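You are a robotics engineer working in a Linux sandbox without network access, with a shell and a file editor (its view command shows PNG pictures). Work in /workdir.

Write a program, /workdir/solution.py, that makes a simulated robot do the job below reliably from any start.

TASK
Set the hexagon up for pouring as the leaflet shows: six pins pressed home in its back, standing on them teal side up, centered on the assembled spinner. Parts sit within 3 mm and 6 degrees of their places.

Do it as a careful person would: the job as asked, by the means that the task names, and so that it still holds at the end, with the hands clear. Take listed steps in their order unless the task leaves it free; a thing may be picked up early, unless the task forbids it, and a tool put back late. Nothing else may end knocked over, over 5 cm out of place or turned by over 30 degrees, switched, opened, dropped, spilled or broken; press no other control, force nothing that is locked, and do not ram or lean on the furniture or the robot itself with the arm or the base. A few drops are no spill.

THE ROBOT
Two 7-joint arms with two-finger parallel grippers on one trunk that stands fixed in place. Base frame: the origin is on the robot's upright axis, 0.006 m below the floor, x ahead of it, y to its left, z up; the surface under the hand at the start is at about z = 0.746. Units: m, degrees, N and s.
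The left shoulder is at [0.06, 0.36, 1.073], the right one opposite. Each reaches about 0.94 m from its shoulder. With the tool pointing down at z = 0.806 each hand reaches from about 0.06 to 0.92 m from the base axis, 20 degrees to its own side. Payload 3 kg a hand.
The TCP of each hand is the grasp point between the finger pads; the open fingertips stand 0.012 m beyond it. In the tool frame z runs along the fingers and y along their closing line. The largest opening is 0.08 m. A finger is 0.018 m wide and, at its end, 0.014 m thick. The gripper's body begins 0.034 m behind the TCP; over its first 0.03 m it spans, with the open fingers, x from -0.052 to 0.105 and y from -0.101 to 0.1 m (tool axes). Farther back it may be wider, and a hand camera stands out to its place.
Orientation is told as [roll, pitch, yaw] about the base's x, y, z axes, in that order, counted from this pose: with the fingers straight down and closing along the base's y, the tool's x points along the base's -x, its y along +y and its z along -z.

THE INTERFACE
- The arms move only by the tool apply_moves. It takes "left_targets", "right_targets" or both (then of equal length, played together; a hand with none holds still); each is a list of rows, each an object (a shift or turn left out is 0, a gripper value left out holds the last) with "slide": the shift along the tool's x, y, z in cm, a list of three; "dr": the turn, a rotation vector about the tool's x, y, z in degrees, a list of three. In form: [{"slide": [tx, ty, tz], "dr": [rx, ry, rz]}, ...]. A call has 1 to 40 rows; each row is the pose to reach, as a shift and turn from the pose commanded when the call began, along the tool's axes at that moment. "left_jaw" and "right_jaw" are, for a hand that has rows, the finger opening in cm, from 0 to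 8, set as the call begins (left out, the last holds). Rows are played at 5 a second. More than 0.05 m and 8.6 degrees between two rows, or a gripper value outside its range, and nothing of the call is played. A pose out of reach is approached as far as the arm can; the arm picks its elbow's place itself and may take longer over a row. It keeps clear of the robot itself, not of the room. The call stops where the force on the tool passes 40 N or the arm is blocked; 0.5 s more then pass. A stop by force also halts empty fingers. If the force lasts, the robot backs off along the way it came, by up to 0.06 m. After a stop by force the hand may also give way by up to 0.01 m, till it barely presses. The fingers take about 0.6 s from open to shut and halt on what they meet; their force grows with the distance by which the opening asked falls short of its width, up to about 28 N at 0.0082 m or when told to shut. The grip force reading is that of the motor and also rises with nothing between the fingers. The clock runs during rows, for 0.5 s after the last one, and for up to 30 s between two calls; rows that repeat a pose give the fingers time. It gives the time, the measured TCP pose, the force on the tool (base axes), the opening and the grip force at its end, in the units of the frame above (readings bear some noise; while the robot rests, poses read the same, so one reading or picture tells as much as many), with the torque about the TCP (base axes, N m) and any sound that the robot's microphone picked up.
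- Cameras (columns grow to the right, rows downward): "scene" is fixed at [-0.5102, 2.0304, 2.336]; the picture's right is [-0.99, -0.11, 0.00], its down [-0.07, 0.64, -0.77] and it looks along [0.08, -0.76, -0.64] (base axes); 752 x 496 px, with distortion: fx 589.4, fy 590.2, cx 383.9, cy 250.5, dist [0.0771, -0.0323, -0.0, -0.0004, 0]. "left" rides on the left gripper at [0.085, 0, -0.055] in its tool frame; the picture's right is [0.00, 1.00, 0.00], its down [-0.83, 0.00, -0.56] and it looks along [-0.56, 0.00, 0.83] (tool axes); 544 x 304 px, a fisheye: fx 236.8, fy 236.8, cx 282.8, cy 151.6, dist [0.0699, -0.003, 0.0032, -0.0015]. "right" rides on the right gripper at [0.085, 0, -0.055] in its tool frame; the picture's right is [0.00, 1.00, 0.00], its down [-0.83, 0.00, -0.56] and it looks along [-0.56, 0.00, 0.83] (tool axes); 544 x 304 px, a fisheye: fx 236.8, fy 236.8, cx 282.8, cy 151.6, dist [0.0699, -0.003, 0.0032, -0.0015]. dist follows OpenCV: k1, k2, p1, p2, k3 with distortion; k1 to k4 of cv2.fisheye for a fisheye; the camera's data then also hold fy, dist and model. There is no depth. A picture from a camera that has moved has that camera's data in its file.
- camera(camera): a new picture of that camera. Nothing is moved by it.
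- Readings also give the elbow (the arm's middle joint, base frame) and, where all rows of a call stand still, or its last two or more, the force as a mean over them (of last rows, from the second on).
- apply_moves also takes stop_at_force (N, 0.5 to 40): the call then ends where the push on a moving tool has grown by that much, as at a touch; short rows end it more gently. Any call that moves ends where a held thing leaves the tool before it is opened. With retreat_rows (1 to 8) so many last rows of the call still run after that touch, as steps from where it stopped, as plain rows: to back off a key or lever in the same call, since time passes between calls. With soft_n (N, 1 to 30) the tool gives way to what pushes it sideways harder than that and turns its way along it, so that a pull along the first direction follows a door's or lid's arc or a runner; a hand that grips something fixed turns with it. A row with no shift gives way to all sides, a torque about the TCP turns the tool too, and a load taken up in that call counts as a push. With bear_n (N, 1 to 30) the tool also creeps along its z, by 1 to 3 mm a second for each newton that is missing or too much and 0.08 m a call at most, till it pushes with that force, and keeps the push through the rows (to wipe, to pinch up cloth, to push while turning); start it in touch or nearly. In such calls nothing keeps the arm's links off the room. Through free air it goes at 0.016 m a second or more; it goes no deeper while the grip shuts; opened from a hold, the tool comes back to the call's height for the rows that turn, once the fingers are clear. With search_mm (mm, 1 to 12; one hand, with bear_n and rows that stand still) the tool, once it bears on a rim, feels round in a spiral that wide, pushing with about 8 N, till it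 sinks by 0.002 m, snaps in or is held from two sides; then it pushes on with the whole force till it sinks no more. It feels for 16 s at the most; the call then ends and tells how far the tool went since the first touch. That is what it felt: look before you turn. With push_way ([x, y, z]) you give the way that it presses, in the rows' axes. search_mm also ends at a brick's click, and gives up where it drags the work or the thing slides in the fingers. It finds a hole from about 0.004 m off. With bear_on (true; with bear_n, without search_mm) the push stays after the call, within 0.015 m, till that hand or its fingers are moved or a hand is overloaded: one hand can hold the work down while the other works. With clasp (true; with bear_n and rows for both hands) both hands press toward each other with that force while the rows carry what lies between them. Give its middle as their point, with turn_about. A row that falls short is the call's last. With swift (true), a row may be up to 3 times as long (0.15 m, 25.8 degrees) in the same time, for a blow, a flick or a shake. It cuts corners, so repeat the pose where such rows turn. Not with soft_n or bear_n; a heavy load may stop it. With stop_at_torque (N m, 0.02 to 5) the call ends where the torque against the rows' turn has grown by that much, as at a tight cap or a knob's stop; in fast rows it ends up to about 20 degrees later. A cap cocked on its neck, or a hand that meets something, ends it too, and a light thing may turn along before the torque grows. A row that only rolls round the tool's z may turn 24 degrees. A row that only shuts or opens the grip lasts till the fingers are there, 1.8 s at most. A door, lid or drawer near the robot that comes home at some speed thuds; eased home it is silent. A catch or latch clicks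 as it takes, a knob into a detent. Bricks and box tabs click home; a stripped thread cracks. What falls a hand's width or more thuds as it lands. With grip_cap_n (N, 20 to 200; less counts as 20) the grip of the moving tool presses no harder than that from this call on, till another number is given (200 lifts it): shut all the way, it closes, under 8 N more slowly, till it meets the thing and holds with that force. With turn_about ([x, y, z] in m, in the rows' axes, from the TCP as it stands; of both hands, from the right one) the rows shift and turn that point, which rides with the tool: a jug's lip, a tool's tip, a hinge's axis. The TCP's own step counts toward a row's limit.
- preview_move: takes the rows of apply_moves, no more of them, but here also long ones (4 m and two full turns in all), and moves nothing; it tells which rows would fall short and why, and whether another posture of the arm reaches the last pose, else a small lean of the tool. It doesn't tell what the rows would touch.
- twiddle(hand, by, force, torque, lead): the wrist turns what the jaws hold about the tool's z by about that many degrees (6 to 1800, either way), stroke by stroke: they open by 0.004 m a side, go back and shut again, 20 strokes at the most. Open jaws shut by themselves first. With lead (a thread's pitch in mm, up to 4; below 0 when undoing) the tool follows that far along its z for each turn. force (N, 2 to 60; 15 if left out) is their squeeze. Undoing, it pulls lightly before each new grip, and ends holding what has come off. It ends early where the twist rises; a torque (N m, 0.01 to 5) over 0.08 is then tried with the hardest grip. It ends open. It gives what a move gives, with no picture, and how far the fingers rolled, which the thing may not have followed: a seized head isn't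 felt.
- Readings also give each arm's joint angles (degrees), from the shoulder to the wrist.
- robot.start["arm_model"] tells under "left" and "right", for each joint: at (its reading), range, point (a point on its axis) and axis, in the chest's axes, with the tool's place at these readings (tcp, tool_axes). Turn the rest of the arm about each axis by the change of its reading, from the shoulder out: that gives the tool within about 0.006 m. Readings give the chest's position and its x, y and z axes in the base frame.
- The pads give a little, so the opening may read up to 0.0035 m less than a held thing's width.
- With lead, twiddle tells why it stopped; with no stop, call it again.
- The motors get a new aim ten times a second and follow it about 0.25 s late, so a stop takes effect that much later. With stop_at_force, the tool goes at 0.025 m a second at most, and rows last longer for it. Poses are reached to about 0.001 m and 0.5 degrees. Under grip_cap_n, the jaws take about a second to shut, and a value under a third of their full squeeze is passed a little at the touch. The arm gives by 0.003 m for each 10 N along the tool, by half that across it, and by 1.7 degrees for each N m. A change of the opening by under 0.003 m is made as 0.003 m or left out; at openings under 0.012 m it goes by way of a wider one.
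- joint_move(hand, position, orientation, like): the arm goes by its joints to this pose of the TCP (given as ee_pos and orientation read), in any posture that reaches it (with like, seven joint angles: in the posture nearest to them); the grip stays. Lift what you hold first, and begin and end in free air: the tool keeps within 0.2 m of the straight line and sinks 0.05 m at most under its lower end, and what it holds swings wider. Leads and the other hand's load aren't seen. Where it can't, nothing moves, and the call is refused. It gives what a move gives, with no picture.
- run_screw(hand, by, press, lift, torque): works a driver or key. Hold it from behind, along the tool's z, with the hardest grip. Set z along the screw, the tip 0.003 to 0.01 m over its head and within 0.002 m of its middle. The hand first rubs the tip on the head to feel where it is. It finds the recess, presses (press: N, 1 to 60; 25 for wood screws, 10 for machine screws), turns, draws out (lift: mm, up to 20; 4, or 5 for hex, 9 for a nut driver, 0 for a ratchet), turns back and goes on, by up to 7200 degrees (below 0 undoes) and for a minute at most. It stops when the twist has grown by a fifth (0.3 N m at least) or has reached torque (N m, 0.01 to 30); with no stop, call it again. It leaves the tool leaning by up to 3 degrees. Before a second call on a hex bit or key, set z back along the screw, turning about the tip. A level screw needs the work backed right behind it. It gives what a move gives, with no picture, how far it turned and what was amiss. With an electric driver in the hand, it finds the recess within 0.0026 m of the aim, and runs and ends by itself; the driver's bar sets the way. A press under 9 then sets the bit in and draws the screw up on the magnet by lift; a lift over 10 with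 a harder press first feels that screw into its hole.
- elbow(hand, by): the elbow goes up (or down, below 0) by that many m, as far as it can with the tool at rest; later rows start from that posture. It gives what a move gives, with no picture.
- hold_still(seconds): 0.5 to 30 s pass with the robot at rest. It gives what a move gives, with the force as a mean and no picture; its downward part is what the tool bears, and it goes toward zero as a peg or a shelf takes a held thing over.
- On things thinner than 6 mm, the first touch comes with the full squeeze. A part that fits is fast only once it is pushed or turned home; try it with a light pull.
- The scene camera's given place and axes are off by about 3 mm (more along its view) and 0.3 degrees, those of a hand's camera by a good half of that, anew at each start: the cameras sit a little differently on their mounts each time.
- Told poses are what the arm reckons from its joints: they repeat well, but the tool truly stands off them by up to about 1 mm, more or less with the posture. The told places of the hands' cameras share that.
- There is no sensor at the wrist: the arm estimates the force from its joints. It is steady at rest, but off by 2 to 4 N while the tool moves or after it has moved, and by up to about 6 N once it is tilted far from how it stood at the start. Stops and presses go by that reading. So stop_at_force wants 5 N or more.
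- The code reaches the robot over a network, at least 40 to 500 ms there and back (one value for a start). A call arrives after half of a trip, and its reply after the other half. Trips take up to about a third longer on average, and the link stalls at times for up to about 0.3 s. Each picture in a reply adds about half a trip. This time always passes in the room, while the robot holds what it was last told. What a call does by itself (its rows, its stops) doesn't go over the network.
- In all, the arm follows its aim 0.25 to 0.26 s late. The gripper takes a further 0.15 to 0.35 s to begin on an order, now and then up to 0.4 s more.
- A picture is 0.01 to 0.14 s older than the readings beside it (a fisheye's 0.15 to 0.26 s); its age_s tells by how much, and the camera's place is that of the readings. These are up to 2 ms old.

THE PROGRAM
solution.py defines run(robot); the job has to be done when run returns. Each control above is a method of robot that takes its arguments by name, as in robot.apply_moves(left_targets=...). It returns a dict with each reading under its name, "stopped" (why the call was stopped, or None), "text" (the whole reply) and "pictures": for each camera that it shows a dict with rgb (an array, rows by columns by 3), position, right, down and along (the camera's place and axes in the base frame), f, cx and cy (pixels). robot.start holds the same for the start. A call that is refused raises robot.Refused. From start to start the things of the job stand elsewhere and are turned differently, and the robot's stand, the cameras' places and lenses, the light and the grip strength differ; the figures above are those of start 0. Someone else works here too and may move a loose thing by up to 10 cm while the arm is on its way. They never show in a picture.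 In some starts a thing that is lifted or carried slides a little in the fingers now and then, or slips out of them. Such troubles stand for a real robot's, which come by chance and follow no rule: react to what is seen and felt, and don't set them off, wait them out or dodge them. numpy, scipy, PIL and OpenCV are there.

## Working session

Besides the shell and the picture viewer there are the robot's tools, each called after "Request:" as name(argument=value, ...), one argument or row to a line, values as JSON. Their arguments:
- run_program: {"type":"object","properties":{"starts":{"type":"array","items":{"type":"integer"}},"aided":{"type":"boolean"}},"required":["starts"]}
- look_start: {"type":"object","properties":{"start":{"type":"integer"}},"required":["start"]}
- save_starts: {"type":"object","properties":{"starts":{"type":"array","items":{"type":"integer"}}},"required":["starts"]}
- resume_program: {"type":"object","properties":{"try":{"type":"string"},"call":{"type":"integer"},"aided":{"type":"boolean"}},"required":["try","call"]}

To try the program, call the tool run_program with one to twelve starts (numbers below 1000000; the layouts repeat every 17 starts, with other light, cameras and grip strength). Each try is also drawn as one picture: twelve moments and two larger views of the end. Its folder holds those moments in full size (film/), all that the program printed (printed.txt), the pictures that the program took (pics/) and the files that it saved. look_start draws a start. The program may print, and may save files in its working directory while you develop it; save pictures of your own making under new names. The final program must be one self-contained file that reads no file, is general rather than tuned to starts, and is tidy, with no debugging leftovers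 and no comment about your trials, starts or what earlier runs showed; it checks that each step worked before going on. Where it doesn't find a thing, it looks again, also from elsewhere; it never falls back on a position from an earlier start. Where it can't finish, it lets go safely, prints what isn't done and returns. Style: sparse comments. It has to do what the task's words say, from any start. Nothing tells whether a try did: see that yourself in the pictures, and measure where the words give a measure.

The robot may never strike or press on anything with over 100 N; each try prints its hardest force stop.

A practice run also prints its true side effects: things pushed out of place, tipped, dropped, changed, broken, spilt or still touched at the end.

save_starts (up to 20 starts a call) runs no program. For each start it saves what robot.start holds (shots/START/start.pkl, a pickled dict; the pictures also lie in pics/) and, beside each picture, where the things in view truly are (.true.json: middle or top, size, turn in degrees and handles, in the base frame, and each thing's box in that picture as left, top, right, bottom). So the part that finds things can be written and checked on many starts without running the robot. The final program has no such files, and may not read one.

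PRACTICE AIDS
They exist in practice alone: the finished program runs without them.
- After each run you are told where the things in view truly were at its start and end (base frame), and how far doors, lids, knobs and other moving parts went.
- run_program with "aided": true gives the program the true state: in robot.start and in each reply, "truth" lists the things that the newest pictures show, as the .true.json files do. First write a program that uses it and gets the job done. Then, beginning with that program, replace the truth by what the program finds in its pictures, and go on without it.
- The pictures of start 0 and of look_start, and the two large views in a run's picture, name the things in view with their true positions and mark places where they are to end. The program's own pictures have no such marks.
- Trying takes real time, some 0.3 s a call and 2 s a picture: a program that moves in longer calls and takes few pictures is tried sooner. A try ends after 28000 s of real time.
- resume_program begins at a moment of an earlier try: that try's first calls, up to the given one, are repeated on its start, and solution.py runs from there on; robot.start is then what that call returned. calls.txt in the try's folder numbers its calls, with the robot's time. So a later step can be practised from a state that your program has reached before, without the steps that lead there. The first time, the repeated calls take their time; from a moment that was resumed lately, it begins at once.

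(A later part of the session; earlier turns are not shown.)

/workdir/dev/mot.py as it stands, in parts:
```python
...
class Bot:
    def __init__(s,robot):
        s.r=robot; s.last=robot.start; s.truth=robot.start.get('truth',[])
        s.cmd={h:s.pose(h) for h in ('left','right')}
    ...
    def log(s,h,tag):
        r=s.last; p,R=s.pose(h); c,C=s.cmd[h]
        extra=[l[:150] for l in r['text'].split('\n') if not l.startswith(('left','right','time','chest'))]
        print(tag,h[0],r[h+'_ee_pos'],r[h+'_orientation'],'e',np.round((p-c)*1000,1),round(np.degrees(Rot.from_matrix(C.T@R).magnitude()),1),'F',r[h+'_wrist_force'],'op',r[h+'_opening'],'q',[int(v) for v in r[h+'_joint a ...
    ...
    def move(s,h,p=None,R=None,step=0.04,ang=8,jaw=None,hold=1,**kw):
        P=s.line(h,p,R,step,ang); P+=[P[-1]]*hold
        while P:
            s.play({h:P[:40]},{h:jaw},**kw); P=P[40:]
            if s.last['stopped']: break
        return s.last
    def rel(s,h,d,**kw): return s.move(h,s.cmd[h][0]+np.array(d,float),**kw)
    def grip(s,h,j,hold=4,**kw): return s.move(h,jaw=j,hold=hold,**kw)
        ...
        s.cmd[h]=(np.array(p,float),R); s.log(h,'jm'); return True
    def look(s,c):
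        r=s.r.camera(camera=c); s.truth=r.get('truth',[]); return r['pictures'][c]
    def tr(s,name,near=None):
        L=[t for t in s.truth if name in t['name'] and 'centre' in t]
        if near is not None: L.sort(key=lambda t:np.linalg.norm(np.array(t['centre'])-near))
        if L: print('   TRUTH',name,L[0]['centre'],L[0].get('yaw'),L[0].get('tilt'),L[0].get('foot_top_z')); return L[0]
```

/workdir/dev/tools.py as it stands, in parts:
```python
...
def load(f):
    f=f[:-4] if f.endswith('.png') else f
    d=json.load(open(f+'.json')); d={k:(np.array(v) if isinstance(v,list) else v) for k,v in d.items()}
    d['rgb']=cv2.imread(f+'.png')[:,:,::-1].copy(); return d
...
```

```bash
mkdir -p /workdir/src; cd /workdir; cat > src/a_geom.py <<'E'
"""Pins into the hexagon's back, spinner put together, hexagon turned over and centred on it."""
import cv2
import numpy as np
from scipy.optimize import least_squares
from scipy.spatial.transform import Rotation

MM = 0.001
UP = np.array([0.0, 0.0, 1.0])
DOWNWARD = np.diag([-1.0, 1.0, -1.0])
HANDS = ("left", "right")


class Trouble(Exception):
    """A step did not work."""


# ---------------------------------------------------------------- geometry

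def vec(*v):
    return np.array(v, float)


def norm(v):
    return float(np.linalg.norm(v))


def unit(v):
    v = np.asarray(v, float)
    return v / (np.linalg.norm(v, axis=-1, keepdims=True) + 1e-12)


def heading(deg):
    a = np.radians(deg)
    return np.stack([np.cos(a), np.sin(a), 0 * a], -1)


def bearing(v):
    return float(np.degrees(np.arctan2(v[1], v[0])))


def wrap(deg, period=360.0):
    return (deg + period / 2) % period - period / 2


def at_height(p, z):
    return vec(p[0], p[1], z)


def apart(p, q):
    return norm(np.asarray(p)[:2] - np.asarray(q)[:2])


def turn(axis, deg):
    return Rotation.from_rotvec(unit(axis) * np.radians(deg)).as_matrix()


def rpy(roll, pitch, yaw):
    return Rotation.from_euler("xyz", [roll, pitch, yaw], degrees=True).as_matrix() @ DOWNWARD


def down(yaw):
    return rpy(0, 0, yaw)


def axes(z, x):
    z = unit(z)
    x = unit(x - z * (z @ x))
    return np.column_stack([x, np.cross(z, x), z])


def angle_between(A, B):
    return float(np.degrees(Rotation.from_matrix(A.T @ B).magnitude()))


def tilt_of(n):
    return float(np.degrees(np.arccos(np.clip(abs(unit(n)[2]), 0, 1))))


# ---------------------------------------------------------------- cameras

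class View:
    """A fisheye picture with its place; the columns of R are right, down and along."""

    def __init__(self, picture, p, R):
        self.picture = picture
        self.rgb = picture["rgb"].astype(np.float32)
        self.f = vec(picture["f"], picture["fy"])
        self.c = vec(picture["cx"], picture["cy"])
        self.k = np.asarray(picture["dist"], float)
        self.p, self.R = p, R
        self.blind = np.zeros(self.rgb.shape[:2], bool)

    def _stretch(self, t):
        t2 = t * t
        return 1 + t2 * (self.k[0] + t2 * (self.k[1] + t2 * (self.k[2] + t2 * self.k[3])))

    def project(self, P):
        q = (np.asarray(P) - self.p) @ self.R
        r = np.hypot(q[..., 0], q[..., 1]) + 1e-12
        t = np.minimum(np.arctan2(r, q[..., 2]), 1.45)
        return self.c + self.f * q[..., :2] * (t * self._stretch(t) / r)[..., None]

    def rays(self, uv):
        q = (np.asarray(uv, float) - self.c) / self.f
        r = np.linalg.norm(q, axis=-1) + 1e-12
        t = r.copy()
        for _ in range(8):
            t = r / self._stretch(t)
        return np.concatenate([q * (np.sin(t) / r)[..., None], np.cos(t)[..., None]], -1) @ self.R.T

    def on_plane(self, uv, z):
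        d = self.rays(uv)
        return self.p + d * ((z - self.p[2]) / np.minimum(d[..., 2], -1e-3))[..., None]

    def sees(self, uv, margin=2):
        h, w = self.blind.shape
        u, v = uv[..., 0], uv[..., 1]
        inside = (u > margin) & (u < w - 1 - margin) & (v > margin) & (v < h - 1 - margin)
        inside &= np.linalg.norm((uv - self.c) / self.f, axis=-1) < 1.12
        return inside & ~self.blind[np.clip(v, 0, h - 1).astype(int), np.clip(u, 0, w - 1).astype(int)]


def sample(image, uv):
    uv = uv.astype(np.float32)
    return cv2.remap(image, uv[..., 0], uv[..., 1], cv2.INTER_LINEAR, borderMode=cv2.BORDER_REPLICATE)


def brightness(view):
    return view.rgb.mean(2)


def segment(a, b, n):
    """Points on an edge, and points a little farther along it."""
    a, b = np.asarray(a, float), np.asarray(b, float)
    P = a + np.outer((np.arange(n) + 0.5) / n, b - a)
    return P, P + unit(b - a) * 0.1 * MM


def joined(parts):
    return np.concatenate([p for p, _ in parts]), np.concatenate([q for _, q in parts])


def find_edges(view, image, uv, ahead, reach):
    """Offsets across a drawn outline to the nearest strong edge.

    In a grey image the edge must be brighter on the outline's left; a colour image takes any edge.
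    """
    t = unit(ahead - uv)
    n = np.stack([t[:, 1], -t[:, 0]], 1)
    s = np.arange(-reach - 2, reach + 2.01, 0.5)
    line = uv[:, None] + s[None, :, None] * n[:, None]
    profile = sum(sample(image, line + k * t[:, None]) for k in (-1, 0, 1)) / 3
    g = profile[:, 3:] + profile[:, 2:-1] - profile[:, 1:-2] - profile[:, :-3]
    g = np.linalg.norm(g, axis=2) if g.ndim == 3 else g
    s = (s[3:] + s[:-3]) / 2
    i = np.argmax((g * np.exp(-0.5 * (s / (1.2 * reach)) ** 2))[:, 2:-2], 1) + 2
    rows = np.arange(len(i))
    i = np.clip(i + (g[rows, i + 1] > g[rows, i]) - (g[rows, i - 1] > g[rows, i]), 1, len(s) - 2)
    a, b, c = g[rows, i - 1], g[rows, i], g[rows, i + 1]
    offset = s[i] + 0.5 * np.clip(0.5 * (a - c) / np.minimum(a - 2 * b + c, -1e-6), -1, 1)
    seen = view.sees(uv + reach * n) & view.sees(uv - reach * n)
    return uv + offset[:, None] * n, n, np.where(seen, b, np.nan)


def fit_edges(views, outline, x0, sigma, reaches, image=brightness, weak=5.0):
    """Fits outline(view, x), given in pixels, to the pictures' edges.

    Returns x and the share of the visible outline that lies on an edge.
    """
    x0, sigma = np.asarray(x0, float), np.asarray(sigma, float)
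    images = [image(v) for v in views]
    y = np.zeros(len(x0))
    share = 0.0
    for reach in reaches:
        found = [find_edges(v, im, *outline(v, x0 + y * sigma), reach) for v, im in zip(views, images)]
        strength = np.concatenate([s for _, _, s in found])
        visible = ~np.isnan(strength)
        good = np.nan_to_num(strength) > weak
        if good.sum() < 8:
            return x0, 0.0

        def misses(y):
            return np.concatenate([((outline(v, x0 + y * sigma)[0] - e) * n).sum(1)
                                   for v, (e, n, _) in zip(views, found)])[good]

        for scale in (0.5 * reach, 0.25 * reach, 0.15 * reach):
            r = misses(y)
            J = np.column_stack([(misses(y + 1e-3 * d) - r) / 1e-3 for d in np.eye(len(y))])
            w = 1 / (1 + (r / max(scale, 0.4)) ** 2)
            y = y - np.linalg.solve(J.T @ (J * w[:, None]) + np.eye(len(y)), J.T @ (w * r) + y)
        share = float((np.abs(misses(y)) < 0.9).sum() / visible.sum())
    return x0 + y * sigma, share


def drawn(model):
    """Turns a model of edges in space into an outline in a picture."""
    return lambda view, x: tuple(view.project(P) for P in model(view, x))
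E
cat > dev/t_cal.py <<'E'
import sys,pickle; sys.path.insert(0,'/workdir/src'); sys.path.insert(0,'/workdir/dev')
from a_geom import *
def start(s): return pickle.load(open(f'/workdir/shots/{s}/start.pkl','rb'))
a=np.arctan2(0.5628,0.8266)
MP=vec(0.085,0,-0.055); MR=np.column_stack([[0,1,0],[-np.cos(a),0,-np.sin(a)],[-np.sin(a),0,np.cos(a)]])
def pads(w,m):
    X=8.75*MM; yo,zb,yi,zt=m; P=[]
    for s in (1,-1):
        E=[((X,w+yo,-0.001),(X,w+yo,0.010),8),((X,w+0.007,zt),(X,w+0.002,zt),5),
           ((-X,w+0.0015,zb),(-X,w+0.0065,zb),5),((-X,w+yi,0.001),(-X,w+yi,-0.002),3)]
        for p,q,n in E:
            p,q=vec(*p)*[1,s,1],vec(*q)*[1,s,1]
            P.append(segment(p,q,n) if s<0 else segment(q,p,n))
    return joined(P)
def cal(pic,w,m,sg=[3*MM]*3+[0.002]*2+[0.004]):
    v=View(pic,MP,MR); P,Q=pads(w,m)
    def outline(v,x):
        v.p=MP+x[:3]; v.R=MR@Rotation.from_rotvec(x[3:]).as_matrix()
        return v.project(P),v.project(Q)
    img=lambda v:60*np.log(brightness(v)+15)
    im=img(v); best=None
    for dx in np.arange(-6,6.1,1.5):
      for dy in np.arange(-6,6.1,1):
        for dz in np.arange(-6,6.1,1):
            x=vec(dx,dy,dz,0,0,0)*MM; uv,ah=outline(v,x); t=unit(ah-uv); n=np.stack([t[:,1],-t[:,0]],1)
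            s=sample(im,np.stack([uv+2*n,uv-2*n])); sc=np.minimum(s[0]-s[1],45).sum()
            if best is None or sc>best[0]: best=(sc,x)
    x,sh=fit_edges([v],outline,best[1],sg,[3,2,2],img)
    uv,ah=outline(v,x); e,n,st=find_edges(v,im,uv,ah,2)
    r=((e-uv)*n).sum(1)
    return x,sh,r
if __name__=='__main__':
    m=[8.6*MM,-2.9*MM,0,12*MM]
    X=[];RR=[]
    for s in range(17):
        S=start(s)
        for h in HANDS:
            x,sh,r=cal(S['pictures'][h],S[h+'_opening']/2,m); X.append(x); RR.append(r)
            print(s,h[0],np.round(x[:3]*1000,1),np.round(np.degrees(x[3:]),2),round(sh,2),round(r.std(),2))
    X=np.array(X); print(np.round(X[0::2].mean(0)*1000,2),np.round(X[1::2].mean(0)*1000,2),np.round(X.std(0)*1000,2)); print(np.round(np.mean(RR,0),2))
E
python3 dev/t_cal.py
```

```text
0 l [-2.1  0.3  2.1] [-0.   -0.   -0.03] 0.76 0.66
0 r [-1.9  3.9  1. ] [-0.01 -0.   -0.03] 0.95 0.44
1 l [0.3 1.2 1.9] [-0.01  0.   -0.  ] 0.95 0.38
1 r [-2.7  0.1  3.9] [-0.  0. -0.] 0.88 0.54
2 l [-0.8  1.5  1.2] [-0.   -0.02 -0.13] 0.88 0.34
2 r [-2.6  1.7  5.9] [-0.01  0.    0.03] 1.0 0.4
3 l [ 0.9 -1.6  0.5] [-0.    0.01  0.04] 0.93 0.43
3 r [-0.6  0.4  2.5] [-0.    0.    0.03] 0.76 0.65
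4 l [-1.6  0.7  6.1] [-0.01 -0.   -0.03] 1.0 0.32
4 r [-1.1  0.9  4.5] [-0.01 -0.   -0.02] 0.88 0.43
5 l [-1.   2.1  3.4] [-0.01 -0.   -0.01] 1.0 0.35
5 r [-2.7  0.9  4.1] [-0.   -0.   -0.03] 0.86 0.51
6 l [-2.5 -0.   3.6] [-0.   -0.   -0.02] 0.76 0.67
6 r [-1.1 -0.1  4.2] [-0.01 -0.   -0.01] 0.95 0.41
7 l [-1.   0.1  2.6] [-0.    0.   -0.03] 1.0 0.38
7 r [ 0.7 -0.   1.7] [-0.    0.    0.04] 0.76 0.6
8 l [2.1 0.8 2.9] [-0.   -0.01 -0.05] 0.95 0.35
8 r [-1.1  0.9  3.1] [-0.    0.    0.03] 0.95 0.38
9 l [-1.1  1.2  2.5] [-0.    0.    0.02] 0.76 0.56
9 r [-4.7  1.5  4.7] [-0.01  0.    0.05] 0.9 0.48
10 l [-2.6  0.5  1.2] [-0.    0.01  0.03] 1.0 0.44
10 r [-1.   0.8  4.2] [-0.   -0.   -0.01] 0.81 0.6
11 l [ 0.1 -0.8  1.7] [-0.01  0.   -0.  ] 1.0 0.45
11 r [0.8 1.9 2. ] [-0.    0.    0.03] 0.71 0.63
12 l [-1.5 -0.3  2.1] [-0.01 -0.   -0.02] 0.95 0.49
12 r [-1.3 -0.9  2.5] [-0.   -0.   -0.05] 1.0 0.43
13 l [-0.5  1.   2.5] [-0.01  0.    0.01] 0.88 0.49
13 r [-3.1  2.1  4. ] [-0.01  0.   -0.  ] 0.88 0.48
14 l [-1.6 -0.4  6. ] [-0.   -0.02 -0.13] 1.0 0.41
14 r [-1.9  0.7  2.7] [-0.01 -0.01 -0.04] 1.0 0.4
15 l [-1.6  1.   2.8] [-0.01  0.    0.01] 0.95 0.41
15 r [-0.8 -1.   4.6] [-0.01  0.   -0.  ] 0.95 0.4
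16 l [-1.4 -0.6  3.5] [-0.01  0.01  0.08] 1.0 0.42
16 r [ 1.1  0.5 -0.1] [-0.01 -0.    0.  ] 0.76 0.61
[-0.93  0.39  2.74 -0.08 -0.02 -0.27] [-1.42  0.85  3.26 -0.08 -0.01  0.01] [1.36 1.06 1.49 0.03 0.09 0.74]
[-0.01  0.02  0.06  0.09  0.11  0.15  0.23  0.23 -0.89 -0.84 -0.76 -0.68
 -0.63 -0.19 -0.26 -0.34 -0.44 -0.5   0.37  0.28  0.29  0.21  0.16  0.14
  0.14  0.14  0.07  0.03  0.03 -0.56 -0.62 -0.68 -0.73 -0.77 -0.54 -0.49
 -0.42 -0.36 -0.33  0.41  0.4   0.37]
```

```bash
cd /workdir; python3 - <<'E'
import re
s=open('dev/mot.py').read()
s=s.replace("""        r=s.r.camera(camera=c); s.truth=r.get('truth',[]); return r['pictures'][c]""","""        r=s.r.camera(camera=c); s.truth=r.get('truth',[])
        if c!='scene':
            s.shots.append(dict(hand=c,pic=r['pictures'][c],p=np.array(r[c+'_ee_pos']),R=rpy(*r[c+'_orientation']),op=r[c+'_opening'],truth=s.truth,tag=tag,r={k:v for k,v in r.items() if k not in('pictures','truth')}))
            pickle.dump(s.shots[-1],open(f'shot{len(s.shots):03d}.pkl','wb'))
        return r['pictures'][c]""").replace("def look(s,c):","def look(s,c,tag=''):").replace("s.r=robot;","s.r=robot; s.shots=[];")
s=s.replace("if name in t['name'] and","if t['name'].endswith(name) and")
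open('dev/mot.py','w').write(s)
E
cat > dev/ex5.py <<'E'
def run(robot):
    b=Bot(robot); D=rpy(0,0,0)
    b.look('left','start'); b.look('right','start')
    b.move('left',[0.45,0.5,1.05],D)
    b.move('right',[0.55,-0.2,1.05],D); b.look('right','survey'); c=np.array(b.tr('panel')['centre'])
    for yaw,pit,d,h in [(0,0,0.03,0.1),(0,25,-0.02,0.16),(-70,0,0.02,0.12),(70,0,0.02,0.12),(130,10,0.0,0.14),(180,0,0.03,0.1),(180,20,-0.02,0.18),(90,-10,0.06,0.1)]:
        R=rpy(0,pit,yaw); x=rpy(0,0,yaw)[:,0]
        b.move('right',c+x*d+[0,0,h],R,hold=2); b.look('right','hex')
    b.move('right',[0.45,-0.3,1.0],D)
    b.move('right',[0.4,-0.55,1.05],D)
    b.move('left',[0.55,0.35,1.05],D); b.look('left','survey'); c=np.array(b.tr('platter')['centre'])
    for yaw,pit,d,h in [(0,0,0.03,0.12),(0,25,-0.02,0.18),(70,0,0.02,0.14),(-70,0,0.02,0.14),(-130,10,0.0,0.14),(-180,0,0.02,0.13),(-180,20,-0.02,0.18),(-90,-10,0.05,0.12)]:
        R=rpy(0,pit,yaw); x=rpy(0,0,yaw)[:,0]
        b.move('left',c+x*d+[0,0,h],R,hold=2); b.look('left','plat')
    t=b.tr('platter'); c=np.array(t['centre']); r=t['size'][0]/2-0.002; top=t['foot_top_z'][1]
    R=rpy(0,0,90-90); g=c+[0,r,0]
    b.move('left',[g[0],g[1],top+0.05],R,jaw=0.02)
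    b.move('left',[g[0],g[1],top-0.0075+0.012],R,step=0.01); b.look('left','rim'); b.tr('platter')
    b.grip('left',0); b.look('left','rim'); b.tr('platter')
    b.rel('left',[0,0,0.04],step=0.01)
    for k in range(5):
        b.look('left','held'); b.tr('platter'); b.last=robot.hold_still(seconds=6); b.log('left','still')
    b.rel('left',[0,0,-0.04],step=0.01); b.grip('left',0.02); b.rel('left',[0,0,0.05]); b.look('left'); b.tr('platter')
E
cat dev/mot.py dev/ex5.py > solution.py
```

```text
(no output)
```

Request:
run_program(
  starts=[0,1,7],
  aided=true,
)

```text
start 0: the program crashed; ended at 0 s after 1 calls; force stops 0; side effects: none; picture: runs/007_start0/film.png
truly, at the start (base frame, m): spinner foot middle [0.563, 0.016, 0.774], turned -97.0 degrees; small turntable disc middle [0.417, 0.054, 0.775], turned 82.0 degrees; round drip platter middle [0.599, 0.313, 0.775], turned -97.0 degrees; small hexagon panel middle [0.549, -0.219, 0.762], turned -150.0 degrees; jumbo pin middle [0.337, -0.095, 0.753], turned 180.0 degrees; jumbo pin middle [0.328, -0.141, 0.753], turned -95.0 degrees; jumbo pin middle [0.376, -0.2, 0.769], turned 83.0 degrees; jumbo pin middle [0.341, -0.234, 0.761], turned 128.0 degrees; jumbo pin middle [0.383, -0.323, 0.761], turned -145.0 degrees; jumbo pin middle [0.414, -0.373, 0.761], turned -145.0 degrees; spinner kit board middle [0.524, 0.021, 0.761], turned -97.0 degrees; spinner leaflet middle [0.91, -0.017, 0.879], turned -117.0 degrees
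truly, at the end (base frame, m): spinner foot middle [0.563, 0.016, 0.774], turned -97.0 degrees; small turntable disc middle [0.417, 0.054, 0.775], turned 82.0 degrees; round drip platter middle [0.599, 0.313, 0.775], turned -97.0 degrees; small hexagon panel middle [0.549, -0.219, 0.762], turned -150.0 degrees; jumbo pin middle [0.337, -0.095, 0.753], turned 180.0 degrees; jumbo pin middle [0.328, -0.141, 0.753], turned -95.0 degrees; jumbo pin middle [0.376, -0.2, 0.769], turned 83.0 degrees; jumbo pin middle [0.341, -0.234, 0.761], turned 128.0 degrees; jumbo pin middle [0.383, -0.323, 0.761], turned -145.0 degrees; jumbo pin middle [0.414, -0.373, 0.761], turned -145.0 degrees; spinner kit board middle [0.524, 0.021, 0.761], turned -97.0 degrees; spinner leaflet middle [0.91, -0.017, 0.879], turned -117.0 degrees
Traceback (most recent call last):
  File "solution.py", line 67, in run
    b.look('left','start'); b.look('right','start')
    ~~~~~~^^^^^^^^^^^^^^^^
  File "solution.py", line 58, in look
    s.shots.append(dict(hand=c,pic=r['pictures'][c],p=np.array(r[c+'_ee_pos']),R=rpy(*r[c+'_orientation']),op=r[c+'_opening'],truth=s.truth,tag=tag,r={k:v for k,v in r.items() if k not in('pictures','truth')}))
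                                                               ~^^^^^^^^^^^^^
KeyError: 'left_ee_pos'

start 1: the program crashed; ended at 0 s after 1 calls; force stops 0; side effects: none; picture: runs/007_start1/film.png
truly, at the start (base frame, m): spinner foot middle [0.532, 0.108, 0.757], turned 16.0 degrees; small turntable disc middle [0.473, 0.274, 0.758], turned -83.0 degrees; round drip platter middle [0.591, 0.435, 0.758], turned -83.0 degrees; small hexagon panel middle [0.735, -0.141, 0.746], turned -8.0 degrees; jumbo pin middle [0.437, -0.031, 0.737], turned 158.0 degrees; jumbo pin middle [0.539, -0.065, 0.744], turned 100.0 degrees; jumbo pin middle [0.473, -0.11, 0.744], turned 143.0 degrees; jumbo pin middle [0.532, -0.136, 0.744], turned 130.0 degrees; jumbo pin middle [0.555, -0.192, 0.744], turned 87.0 degrees; jumbo pin middle [0.504, -0.257, 0.744], turned 26.0 degrees; spinner kit board middle [0.588, 0.142, 0.744], turned -83.0 degrees; spinner leaflet middle [0.965, 0.218, 0.863], turned -87.0 degrees
truly, at the end (base frame, m): spinner foot middle [0.532, 0.108, 0.757], turned 16.0 degrees; small turntable disc middle [0.473, 0.274, 0.758], turned -83.0 degrees; round drip platter middle [0.591, 0.435, 0.758], turned -83.0 degrees; small hexagon panel middle [0.735, -0.141, 0.746], turned -8.0 degrees; jumbo pin middle [0.437, -0.031, 0.737], turned 158.0 degrees; jumbo pin middle [0.539, -0.065, 0.744], turned 100.0 degrees; jumbo pin middle [0.473, -0.11, 0.744], turned 143.0 degrees; jumbo pin middle [0.532, -0.136, 0.744], turned 130.0 degrees; jumbo pin middle [0.555, -0.192, 0.744], turned 87.0 degrees; jumbo pin middle [0.504, -0.257, 0.744], turned 26.0 degrees; spinner kit board middle [0.588, 0.142, 0.744], turned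 -83.0 degrees; spinner leaflet middle [0.965, 0.218, 0.863], turned -87.0 degrees
Traceback (most recent call last):
  File "solution.py", line 67, in run
    b.look('left','start'); b.look('right','start')
    ~~~~~~^^^^^^^^^^^^^^^^
  File "solution.py", line 58, in look
    s.shots.append(dict(hand=c,pic=r['pictures'][c],p=np.array(r[c+'_ee_pos']),R=rpy(*r[c+'_orientation']),op=r[c+'_opening'],truth=s.truth,tag=tag,r={k:v for k,v in r.items() if k not in('pictures','truth')}))
                                                               ~^^^^^^^^^^^^^
KeyError: 'left_ee_pos'

start 7: the program crashed; ended at 0 s after 1 calls; force stops 0; side effects: none; picture: runs/007_start7/film.png
truly, at the start (base frame, m): spinner foot middle [0.618, 0.035, 0.767], turned -85.0 degrees; small turntable disc middle [0.441, 0.067, 0.768], turned -74.0 degrees; round drip platter middle [0.593, 0.343, 0.768], turned -85.0 degrees; small hexagon panel middle [0.678, -0.236, 0.755], turned -90.0 degrees; jumbo pin middle [0.463, 0.197, 0.753], turned 64.0 degrees; jumbo pin middle [0.439, -0.178, 0.753], turned 57.0 degrees; jumbo pin middle [0.441, -0.224, 0.753], turned 167.0 degrees; jumbo pin middle [0.519, -0.245, 0.753], turned -77.0 degrees; jumbo pin middle [0.48, -0.3, 0.762], turned 95.0 degrees; jumbo pin middle [0.599, -0.371, 0.753], turned 128.0 degrees; spinner kit board middle [0.578, 0.032, 0.753], turned -85.0 degrees; rumpled yellow t-shirt middle [0.711, 0.595, 0.774], its own corners (two of the hem, then the upper outer ends) [[0.705, 0.674, 0.74], [0.721, 0.603, 0.74], [0.623, 0.54, 0.739], [0.79, 0.656, 0.739]], the middle of its top edge [0.705, 0.511, 0.743], 19% lying open
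truly, at the end (base frame, m): spinner foot middle [0.618, 0.035, 0.767], turned -85.0 degrees; small turntable disc middle [0.441, 0.067, 0.768], turned -74.0 degrees; round drip platter middle [0.593, 0.343, 0.768], turned -85.0 degrees; small hexagon panel middle [0.678, -0.236, 0.755], turned -90.0 degrees; jumbo pin middle [0.463, 0.197, 0.753], turned 64.0 degrees; jumbo pin middle [0.439, -0.178, 0.753], turned 57.0 degrees; jumbo pin middle [0.441, -0.224, 0.753], turned 167.0 degrees; jumbo pin middle [0.519, -0.245, 0.753], turned -77.0 degrees; jumbo pin middle [0.48, -0.3, 0.762], turned 95.0 degrees; jumbo pin middle [0.599, -0.371, 0.753], turned 128.0 degrees; spinner kit board middle [0.578, 0.032, 0.753], turned -85.0 degrees; rumpled yellow t-shirt middle [0.711, 0.595, 0.774], its own corners (two of the hem, then the upper outer ends) [[0.705, 0.674, 0.74], [0.721, 0.603, 0.74], [0.623, 0.54, 0.739], [0.79, 0.656, 0.739]], the middle of its top edge [0.705, 0.511, 0.743], 19% lying open
Traceback (most recent call last):
  File "solution.py", line 67, in run
    b.look('left','start'); b.look('right','start')
    ~~~~~~^^^^^^^^^^^^^^^^
  File "solution.py", line 58, in look
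    s.shots.append(dict(hand=c,pic=r['pictures'][c],p=np.array(r[c+'_ee_pos']),R=rpy(*r[c+'_orientation']),op=r[c+'_opening'],truth=s.truth,tag=tag,r={k:v for k,v in r.items() if k not in('pictures','truth')}))
                                                               ~^^^^^^^^^^^^^
KeyError: 'left_ee_pos'
```

```bash
cd /workdir; sed -i "s/p=np.array(r\[c+'_ee_pos'\]),R=rpy(\*r\[c+'_orientation'\]),op=r\[c+'_opening'\]/p=s.pose(c)[0],R=s.pose(c)[1],op=s.last[c+'_opening']/" dev/mot.py; echo "    print('\n'*1500)" >> dev/ex5.py; cat dev/mot.py dev/ex5.py > solution.py
```

```text
(no output)
```

Request:
run_program(
  starts=[0,1,7],
  aided=true,
)

```text
start 0: the program ran to its end; ended at 107 s after 61 calls; force stops 0; side effects: none; picture: runs/008_start0/film.png
truly, at the start (base frame, m): spinner foot middle [0.563, 0.016, 0.774], turned -97.0 degrees; small turntable disc middle [0.417, 0.054, 0.775], turned 82.0 degrees; round drip platter middle [0.599, 0.313, 0.775], turned -97.0 degrees; small hexagon panel middle [0.549, -0.219, 0.762], turned -150.0 degrees; jumbo pin middle [0.337, -0.095, 0.753], turned 180.0 degrees; jumbo pin middle [0.328, -0.141, 0.753], turned -95.0 degrees; jumbo pin middle [0.376, -0.2, 0.769], turned 83.0 degrees; jumbo pin middle [0.341, -0.234, 0.761], turned 128.0 degrees; jumbo pin middle [0.383, -0.323, 0.761], turned -145.0 degrees; jumbo pin middle [0.414, -0.373, 0.761], turned -145.0 degrees; spinner kit board middle [0.524, 0.021, 0.761], turned -97.0 degrees; spinner leaflet middle [0.91, -0.017, 0.879], turned -117.0 degrees
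truly, at the end (base frame, m): spinner foot middle [0.563, 0.016, 0.774], turned -97.0 degrees; small turntable disc middle [0.417, 0.054, 0.775], turned 82.0 degrees; round drip platter middle [0.599, 0.314, 0.775], turned -97.0 degrees; small hexagon panel middle [0.549, -0.219, 0.762], turned -150.0 degrees; jumbo pin middle [0.337, -0.095, 0.753], turned 180.0 degrees; jumbo pin middle [0.328, -0.141, 0.753], turned -92.0 degrees; jumbo pin middle [0.376, -0.2, 0.769], turned 83.0 degrees; jumbo pin middle [0.341, -0.234, 0.761], turned 128.0 degrees; jumbo pin middle [0.383, -0.323, 0.761], turned -145.0 degrees; jumbo pin middle [0.414, -0.373, 0.761], turned -145.0 degrees; rumpled yellow t-shirt middle [0.765, 0.547, 0.783], its own corners (two of the hem, then the upper outer ends) [[0.775, 0.626, 0.748], [0.777, 0.553, 0.748], [0.668, 0.511, 0.748], [0.854, 0.592, 0.748]], the middle of its top edge [0.743, 0.467, 0.751], 19% lying open; cell oil box middle [0.81, 0.516, 0.512], turned -97.0 degrees; spinner kit board middle [0.524, 0.021, 0.761], turned -97.0 degrees; order board middle [0.848, 0.447, 0.49], turned -97.0 degrees
 [0.2, -0.1, 0.1] e [-0.5  0.1  0.2] 0.2 F [0.5, 0.4, -4.8] op 0.0023 q [8, 23, -14, 128, 11, 28, -14] 88.0 
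   TRUTH platter [0.599, 0.314, 0.808] -97.0 4 [0.793, 0.822]
still l [0.5985, 0.4221, 0.8257] [0.2, -0.1, 0.1] e [-0.5  0.1  0.2] 0.2 F [0.2, 0.3, -4.7] op 0.0023 q [8, 23, -14, 128, 11, 28, -14] 94.8 
   TRUTH platter [0.599, 0.314, 0.808] -97.0 4 [0.793, 0.822]
still l [0.5985, 0.4221, 0.8257] [0.2, -0.1, 0.1] e [-0.5  0.1  0.2] 0.2 F [0.4, 0.4, -4.5] op 0.0023 q [8, 23, -14, 128, 11, 28, -14] 101.5 
mv l [0.5986, 0.4223, 0.7862] [-0.1, -0.1, 0.1] e [-0.4  0.3  0.7] 0.2 F [0.1, -0.3, -3.2] op 0.0023 q [6, 29, -11, 127, 14, 24, -16] 103.3 
mv l [0.5986, 0.4223, 0.7862] [-0.1, -0.1, 0.1] e [-0.4  0.3  0.7] 0.2 F [0.2, -0.6, -2.3] op 0.0203 q [6, 29, -11, 127, 14, 24, -16] 105.3 
mv l [0.5986, 0.4216, 0.8362] [-0.1, -0.1, 0.1] e [-0.4 -0.4  0.7] 0.2 F [0.8, 0.0, -2.1] op 0.0203 q [8, 22, -14, 128, 11, 29, -14] 106.6 
   TRUTH platter [0.599, 0.314, 0.775] -97.0 0 [0.77, 0.781]

start 1: the program ran to its end; ended at 105 s after 61 calls; force stops 0; side effects: none; picture: runs/008_start1/film.png
truly, at the start (base frame, m): spinner foot middle [0.532, 0.108, 0.757], turned 16.0 degrees; small turntable disc middle [0.473, 0.274, 0.758], turned -83.0 degrees; round drip platter middle [0.591, 0.435, 0.758], turned -83.0 degrees; small hexagon panel middle [0.735, -0.141, 0.746], turned -8.0 degrees; jumbo pin middle [0.437, -0.031, 0.737], turned 158.0 degrees; jumbo pin middle [0.539, -0.065, 0.744], turned 100.0 degrees; jumbo pin middle [0.473, -0.11, 0.744], turned 143.0 degrees; jumbo pin middle [0.532, -0.136, 0.744], turned 130.0 degrees; jumbo pin middle [0.555, -0.192, 0.744], turned 87.0 degrees; jumbo pin middle [0.504, -0.257, 0.744], turned 26.0 degrees; spinner kit board middle [0.588, 0.142, 0.744], turned -83.0 degrees; spinner leaflet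 middle [0.965, 0.218, 0.863], turned -87.0 degrees
truly, at the end (base frame, m): spinner foot middle [0.532, 0.108, 0.757], turned 16.0 degrees; small turntable disc middle [0.473, 0.274, 0.758], turned -83.0 degrees; round drip platter middle [0.592, 0.434, 0.758], turned -83.0 degrees; small hexagon panel middle [0.735, -0.141, 0.746], turned -8.0 degrees; jumbo pin middle [0.437, -0.031, 0.737], turned 158.0 degrees; jumbo pin middle [0.538, -0.066, 0.744], turned -180.0 degrees; jumbo pin middle [0.472, -0.112, 0.744], turned -136.0 degrees; jumbo pin middle [0.531, -0.137, 0.744], turned -149.0 degrees; jumbo pin middle [0.553, -0.192, 0.744], turned 167.0 degrees; jumbo pin middle [0.504, -0.256, 0.744], turned 107.0 degrees; rumpled yellow t-shirt middle [0.698, 0.709, 0.766], its own corners (two of the hem, then the upper outer ends) [[0.69, 0.788, 0.732], [0.708, 0.718, 0.732], [0.612, 0.651, 0.731], [0.775, 0.773, 0.731]], the middle of its top edge [0.695, 0.626, 0.735], 19% lying open; stir stick pack middle [0.761, 0.588, 0.491], turned -83.0 degrees; cell oil box middle [0.749, 0.69, 0.496], turned -83.0 degrees; spinner kit board middle [0.588, 0.142, 0.744], turned -83.0 degrees; order board middle [0.802, 0.631, 0.474], turned -83.0 degrees; orange paint jar middle [0.862, 0.587, 0.499], turned -83.0 degrees
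87] [0.2, -0.1, -0.1] e [0.3 0.  0.2] 0.2 F [-1.3, -0.5, -4.5] op 0.0019 q [-8, 27, -9, 124, 8, 28, -25] 86.6 
   TRUTH platter [0.593, 0.434, 0.793] -83.0 3 [0.782, 0.805]
still l [0.5913, 0.5405, 0.8087] [0.2, -0.1, -0.1] e [0.3 0.  0.2] 0.2 F [-1.2, -0.5, -4.5] op 0.0019 q [-8, 27, -9, 124, 8, 28, -25] 93.4 
   TRUTH platter [0.593, 0.434, 0.793] -83.0 3 [0.782, 0.805]
still l [0.5913, 0.5405, 0.8087] [0.2, -0.1, -0.1] e [0.3 0.  0.2] 0.2 F [-1.3, -0.4, -4.4] op 0.0019 q [-8, 27, -9, 124, 8, 28, -25] 100.2 
mv l [0.5911, 0.5404, 0.7691] [-0.1, -0.1, -0.3] e [ 0.1 -0.1  0.6] 0.3 F [-0.1, -1.0, 0.3] op 0.0019 q [-10, 33, -7, 122, 10, 24, -26] 102.0 
mv l [0.5911, 0.5404, 0.7691] [-0.1, -0.1, -0.3] e [ 0.1 -0.1  0.6] 0.3 F [0.6, -1.0, 0.7] op 0.02 q [-10, 33, -7, 122, 10, 24, -26] 104.0 
mv l [0.5913, 0.5397, 0.818] [-0.1, -0.1, -0.3] e [ 0.3 -0.8 -0.5] 0.3 F [-0.3, 0.5, -3.6] op 0.02 q [-9, 26, -9, 124, 8, 29, -25] 105.2 
   TRUTH platter [0.592, 0.434, 0.758] -83.0 0 [0.753, 0.764]

start 7: the program ran to its end; ended at 109 s after 61 calls; force stops 0; side effects: none; picture: runs/008_start7/film.png
truly, at the start (base frame, m): spinner foot middle [0.618, 0.035, 0.767], turned -85.0 degrees; small turntable disc middle [0.441, 0.067, 0.768], turned -74.0 degrees; round drip platter middle [0.593, 0.343, 0.768], turned -85.0 degrees; small hexagon panel middle [0.678, -0.236, 0.755], turned -90.0 degrees; jumbo pin middle [0.463, 0.197, 0.753], turned 64.0 degrees; jumbo pin middle [0.439, -0.178, 0.753], turned 57.0 degrees; jumbo pin middle [0.441, -0.224, 0.753], turned 167.0 degrees; jumbo pin middle [0.519, -0.245, 0.753], turned -77.0 degrees; jumbo pin middle [0.48, -0.3, 0.762], turned 95.0 degrees; jumbo pin middle [0.599, -0.371, 0.753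], turned 128.0 degrees; spinner kit board middle [0.578, 0.032, 0.753], turned -85.0 degrees; rumpled yellow t-shirt middle [0.711, 0.595, 0.774], its own corners (two of the hem, then the upper outer ends) [[0.705, 0.674, 0.74], [0.721, 0.603, 0.74], [0.623, 0.54, 0.739], [0.79, 0.656, 0.739]], the middle of its top edge [0.705, 0.511, 0.743], 19% lying open
truly, at the end (base frame, m): spinner foot middle [0.618, 0.035, 0.767], turned -85.0 degrees; small turntable disc middle [0.441, 0.067, 0.768], turned -74.0 degrees; round drip platter middle [0.6, 0.344, 0.773], turned -82.0 degrees; small hexagon panel middle [0.678, -0.236, 0.755], turned -90.0 degrees; jumbo pin middle [0.462, 0.198, 0.753], turned 145.0 degrees; jumbo pin middle [0.439, -0.178, 0.753], turned 59.0 degrees; jumbo pin middle [0.441, -0.225, 0.753], turned -113.0 degrees; jumbo pin middle [0.517, -0.245, 0.753], turned -157.0 degrees; jumbo pin middle [0.48, -0.3, 0.762], turned 95.0 degrees; jumbo pin middle [0.599, -0.371, 0.753], turned 128.0 degrees; rumpled yellow t-shirt middle [0.711, 0.595, 0.774], its own corners (two of the hem, then the upper outer ends) [[0.705, 0.674, 0.74], [0.721, 0.603, 0.74], [0.623, 0.54, 0.739], [0.79, 0.656, 0.739]], the middle of its top edge [0.705, 0.511, 0.743], 19% lying open; spinner kit board middle [0.578, 0.032, 0.753], turned -85.0 degrees
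l l [0.5932, 0.4557, 0.8184] [0.3, 0.0, 0.2] e [ 0.2  0.2 -0.1] 0.4 F [2.3, 0.9, -1.1] op 0.0031 q [-2, 24, -7, 128, 5, 27, -13] 89.0 
   TRUTH platter [0.6, 0.345, 0.792] -82.0 8 [0.766, 0.817]
still l [0.5932, 0.4557, 0.8184] [0.3, 0.0, 0.2] e [ 0.2  0.2 -0.1] 0.4 F [2.3, 1.2, -1.0] op 0.0031 q [-2, 24, -7, 128, 5, 27, -13] 95.8 
   TRUTH platter [0.6, 0.345, 0.792] -82.0 8 [0.766, 0.817]
still l [0.5932, 0.4557, 0.8184] [0.3, 0.0, 0.2] e [ 0.2  0.2 -0.1] 0.4 F [2.1, 1.0, -1.2] op 0.0031 q [-2, 24, -7, 128, 5, 27, -13] 102.7 
mv l [0.5933, 0.4559, 0.7798] [-0.5, -0.1, 0.2] e [0.3 0.4 1.3] 0.5 F [1.1, 2.0, 4.1] op 0.0025 q [-4, 29, -5, 127, 7, 23, -15] 104.5 
mv l [0.5931, 0.4557, 0.7801] [-0.6, 0.0, 0.2] e [0.1 0.2 1.6] 0.6 F [0.3, 2.6, 1.4] op 0.0204 q [-4, 29, -5, 127, 7, 23, -15] 107.0 
mv l [0.5937, 0.4553, 0.8286] [0.0, 0.2, 0.2] e [ 0.7 -0.2  0.1] 0.3 F [1.4, 1.6, 0.6] op 0.0204 q [-2, 22, -7, 128, 5, 29, -13] 108.3 
   TRUTH platter [0.6, 0.344, 0.773] -82.0 7 [0.753, 0.793]
```

```bash
cd /workdir; for R in $(ls -d runs/* | tail -3); do echo $R; grep -v '^$' $R/printed.txt | tail -22 | grep -E 'TRUTH|still' | cut -c1-150; done; ls $R | head -5
```

```text
runs/008_start0
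   TRUTH platter [0.599, 0.313, 0.775] -97.0 0 [0.77, 0.781]
   TRUTH platter [0.599, 0.313, 0.775] -97.0 0 [0.77, 0.781]
   TRUTH platter [0.599, 0.314, 0.775] -97.0 0 [0.77, 0.781]
   TRUTH platter [0.598, 0.314, 0.809] -97.0 3 [0.795, 0.822]
still l [0.5985, 0.4221, 0.8257] [0.2, -0.1, 0.1] e [-0.5  0.1  0.2] 0.2 F [0.5, 0.3, -4.7] op 0.0023 q [8, 23, -14, 128, 11, 28, -14] 74.5 
   TRUTH platter [0.599, 0.314, 0.808] -97.0 4 [0.794, 0.822]
still l [0.5985, 0.4221, 0.8257] [0.2, -0.1, 0.1] e [-0.5  0.1  0.2] 0.2 F [0.5, 0.2, -4.7] op 0.0023 q [8, 23, -14, 128, 11, 28, -14] 81.3 
   TRUTH platter [0.599, 0.314, 0.808] -97.0 4 [0.794, 0.822]
still l [0.5985, 0.4221, 0.8257] [0.2, -0.1, 0.1] e [-0.5  0.1  0.2] 0.2 F [0.5, 0.4, -4.8] op 0.0023 q [8, 23, -14, 128, 11, 28, -14] 88.0 
   TRUTH platter [0.599, 0.314, 0.808] -97.0 4 [0.793, 0.822]
still l [0.5985, 0.4221, 0.8257] [0.2, -0.1, 0.1] e [-0.5  0.1  0.2] 0.2 F [0.2, 0.3, -4.7] op 0.0023 q [8, 23, -14, 128, 11, 28, -14] 94.8 
   TRUTH platter [0.599, 0.314, 0.808] -97.0 4 [0.793, 0.822]
still l [0.5985, 0.4221, 0.8257] [0.2, -0.1, 0.1] e [-0.5  0.1  0.2] 0.2 F [0.4, 0.4, -4.5] op 0.0023 q [8, 23, -14, 128, 11, 28, -14] 101.5 
   TRUTH platter [0.599, 0.314, 0.775] -97.0 0 [0.77, 0.781]
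runs/008_start1
   TRUTH platter [0.591, 0.435, 0.758] -83.0 0 [0.753, 0.764]
   TRUTH platter [0.59, 0.435, 0.758] -84.0 0 [0.753, 0.764]
   TRUTH platter [0.592, 0.434, 0.758] -83.0 0 [0.753, 0.764]
   TRUTH platter [0.593, 0.434, 0.794] -83.0 2 [0.784, 0.805]
still l [0.5913, 0.5405, 0.8087] [0.2, -0.1, -0.1] e [0.3 0.  0.2] 0.2 F [-1.1, -0.5, -4.6] op 0.0019 q [-8, 27, -9, 124, 8, 28, -25] 73.1 
   TRUTH platter [0.593, 0.434, 0.794] -83.0 3 [0.783, 0.805]
still l [0.5913, 0.5405, 0.8087] [0.2, -0.1, -0.1] e [0.3 0.  0.2] 0.2 F [-1.2, -0.4, -4.5] op 0.0019 q [-8, 27, -9, 124, 8, 28, -25] 79.9 
   TRUTH platter [0.593, 0.434, 0.793] -83.0 3 [0.782, 0.805]
still l [0.5913, 0.5405, 0.8087] [0.2, -0.1, -0.1] e [0.3 0.  0.2] 0.2 F [-1.3, -0.5, -4.5] op 0.0019 q [-8, 27, -9, 124, 8, 28, -25] 86.6 
   TRUTH platter [0.593, 0.434, 0.793] -83.0 3 [0.782, 0.805]
still l [0.5913, 0.5405, 0.8087] [0.2, -0.1, -0.1] e [0.3 0.  0.2] 0.2 F [-1.2, -0.5, -4.5] op 0.0019 q [-8, 27, -9, 124, 8, 28, -25] 93.4 
   TRUTH platter [0.593, 0.434, 0.793] -83.0 3 [0.782, 0.805]
still l [0.5913, 0.5405, 0.8087] [0.2, -0.1, -0.1] e [0.3 0.  0.2] 0.2 F [-1.3, -0.4, -4.4] op 0.0019 q [-8, 27, -9, 124, 8, 28, -25] 100.2 
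   TRUTH platter [0.592, 0.434, 0.758] -83.0 0 [0.753, 0.764]
runs/008_start7
   TRUTH platter [0.593, 0.343, 0.768] -85.0 0 [0.762, 0.774]
   TRUTH platter [0.593, 0.343, 0.768] -85.0 0 [0.762, 0.774]
   TRUTH platter [0.595, 0.343, 0.768] -84.0 0 [0.762, 0.775]
   TRUTH platter [0.6, 0.345, 0.792] -82.0 8 [0.767, 0.817]
still l [0.5932, 0.4557, 0.8184] [0.3, 0.0, 0.2] e [ 0.2  0.2 -0.1] 0.4 F [2.4, 1.0, -1.0] op 0.0031 q [-2, 24, -7, 128, 5, 27, -13] 75.3 
   TRUTH platter [0.6, 0.345, 0.792] -82.0 8 [0.767, 0.817]
still l [0.5932, 0.4557, 0.8184] [0.3, 0.0, 0.2] e [ 0.2  0.2 -0.1] 0.4 F [2.4, 1.1, -0.9] op 0.0031 q [-2, 24, -7, 128, 5, 27, -13] 82.1 
   TRUTH platter [0.6, 0.345, 0.792] -82.0 8 [0.767, 0.817]
still l [0.5932, 0.4557, 0.8184] [0.3, 0.0, 0.2] e [ 0.2  0.2 -0.1] 0.4 F [2.3, 0.9, -1.1] op 0.0031 q [-2, 24, -7, 128, 5, 27, -13] 89.0 
   TRUTH platter [0.6, 0.345, 0.792] -82.0 8 [0.766, 0.817]
still l [0.5932, 0.4557, 0.8184] [0.3, 0.0, 0.2] e [ 0.2  0.2 -0.1] 0.4 F [2.3, 1.2, -1.0] op 0.0031 q [-2, 24, -7, 128, 5, 27, -13] 95.8 
   TRUTH platter [0.6, 0.345, 0.792] -82.0 8 [0.766, 0.817]
still l [0.5932, 0.4557, 0.8184] [0.3, 0.0, 0.2] e [ 0.2  0.2 -0.1] 0.4 F [2.1, 1.0, -1.2] op 0.0031 q [-2, 24, -7, 128, 5, 27, -13] 102.7 
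   TRUTH platter [0.6, 0.344, 0.773] -82.0 7 [0.753, 0.793]
calls.txt
film
film.png
pics
printed.txt
```

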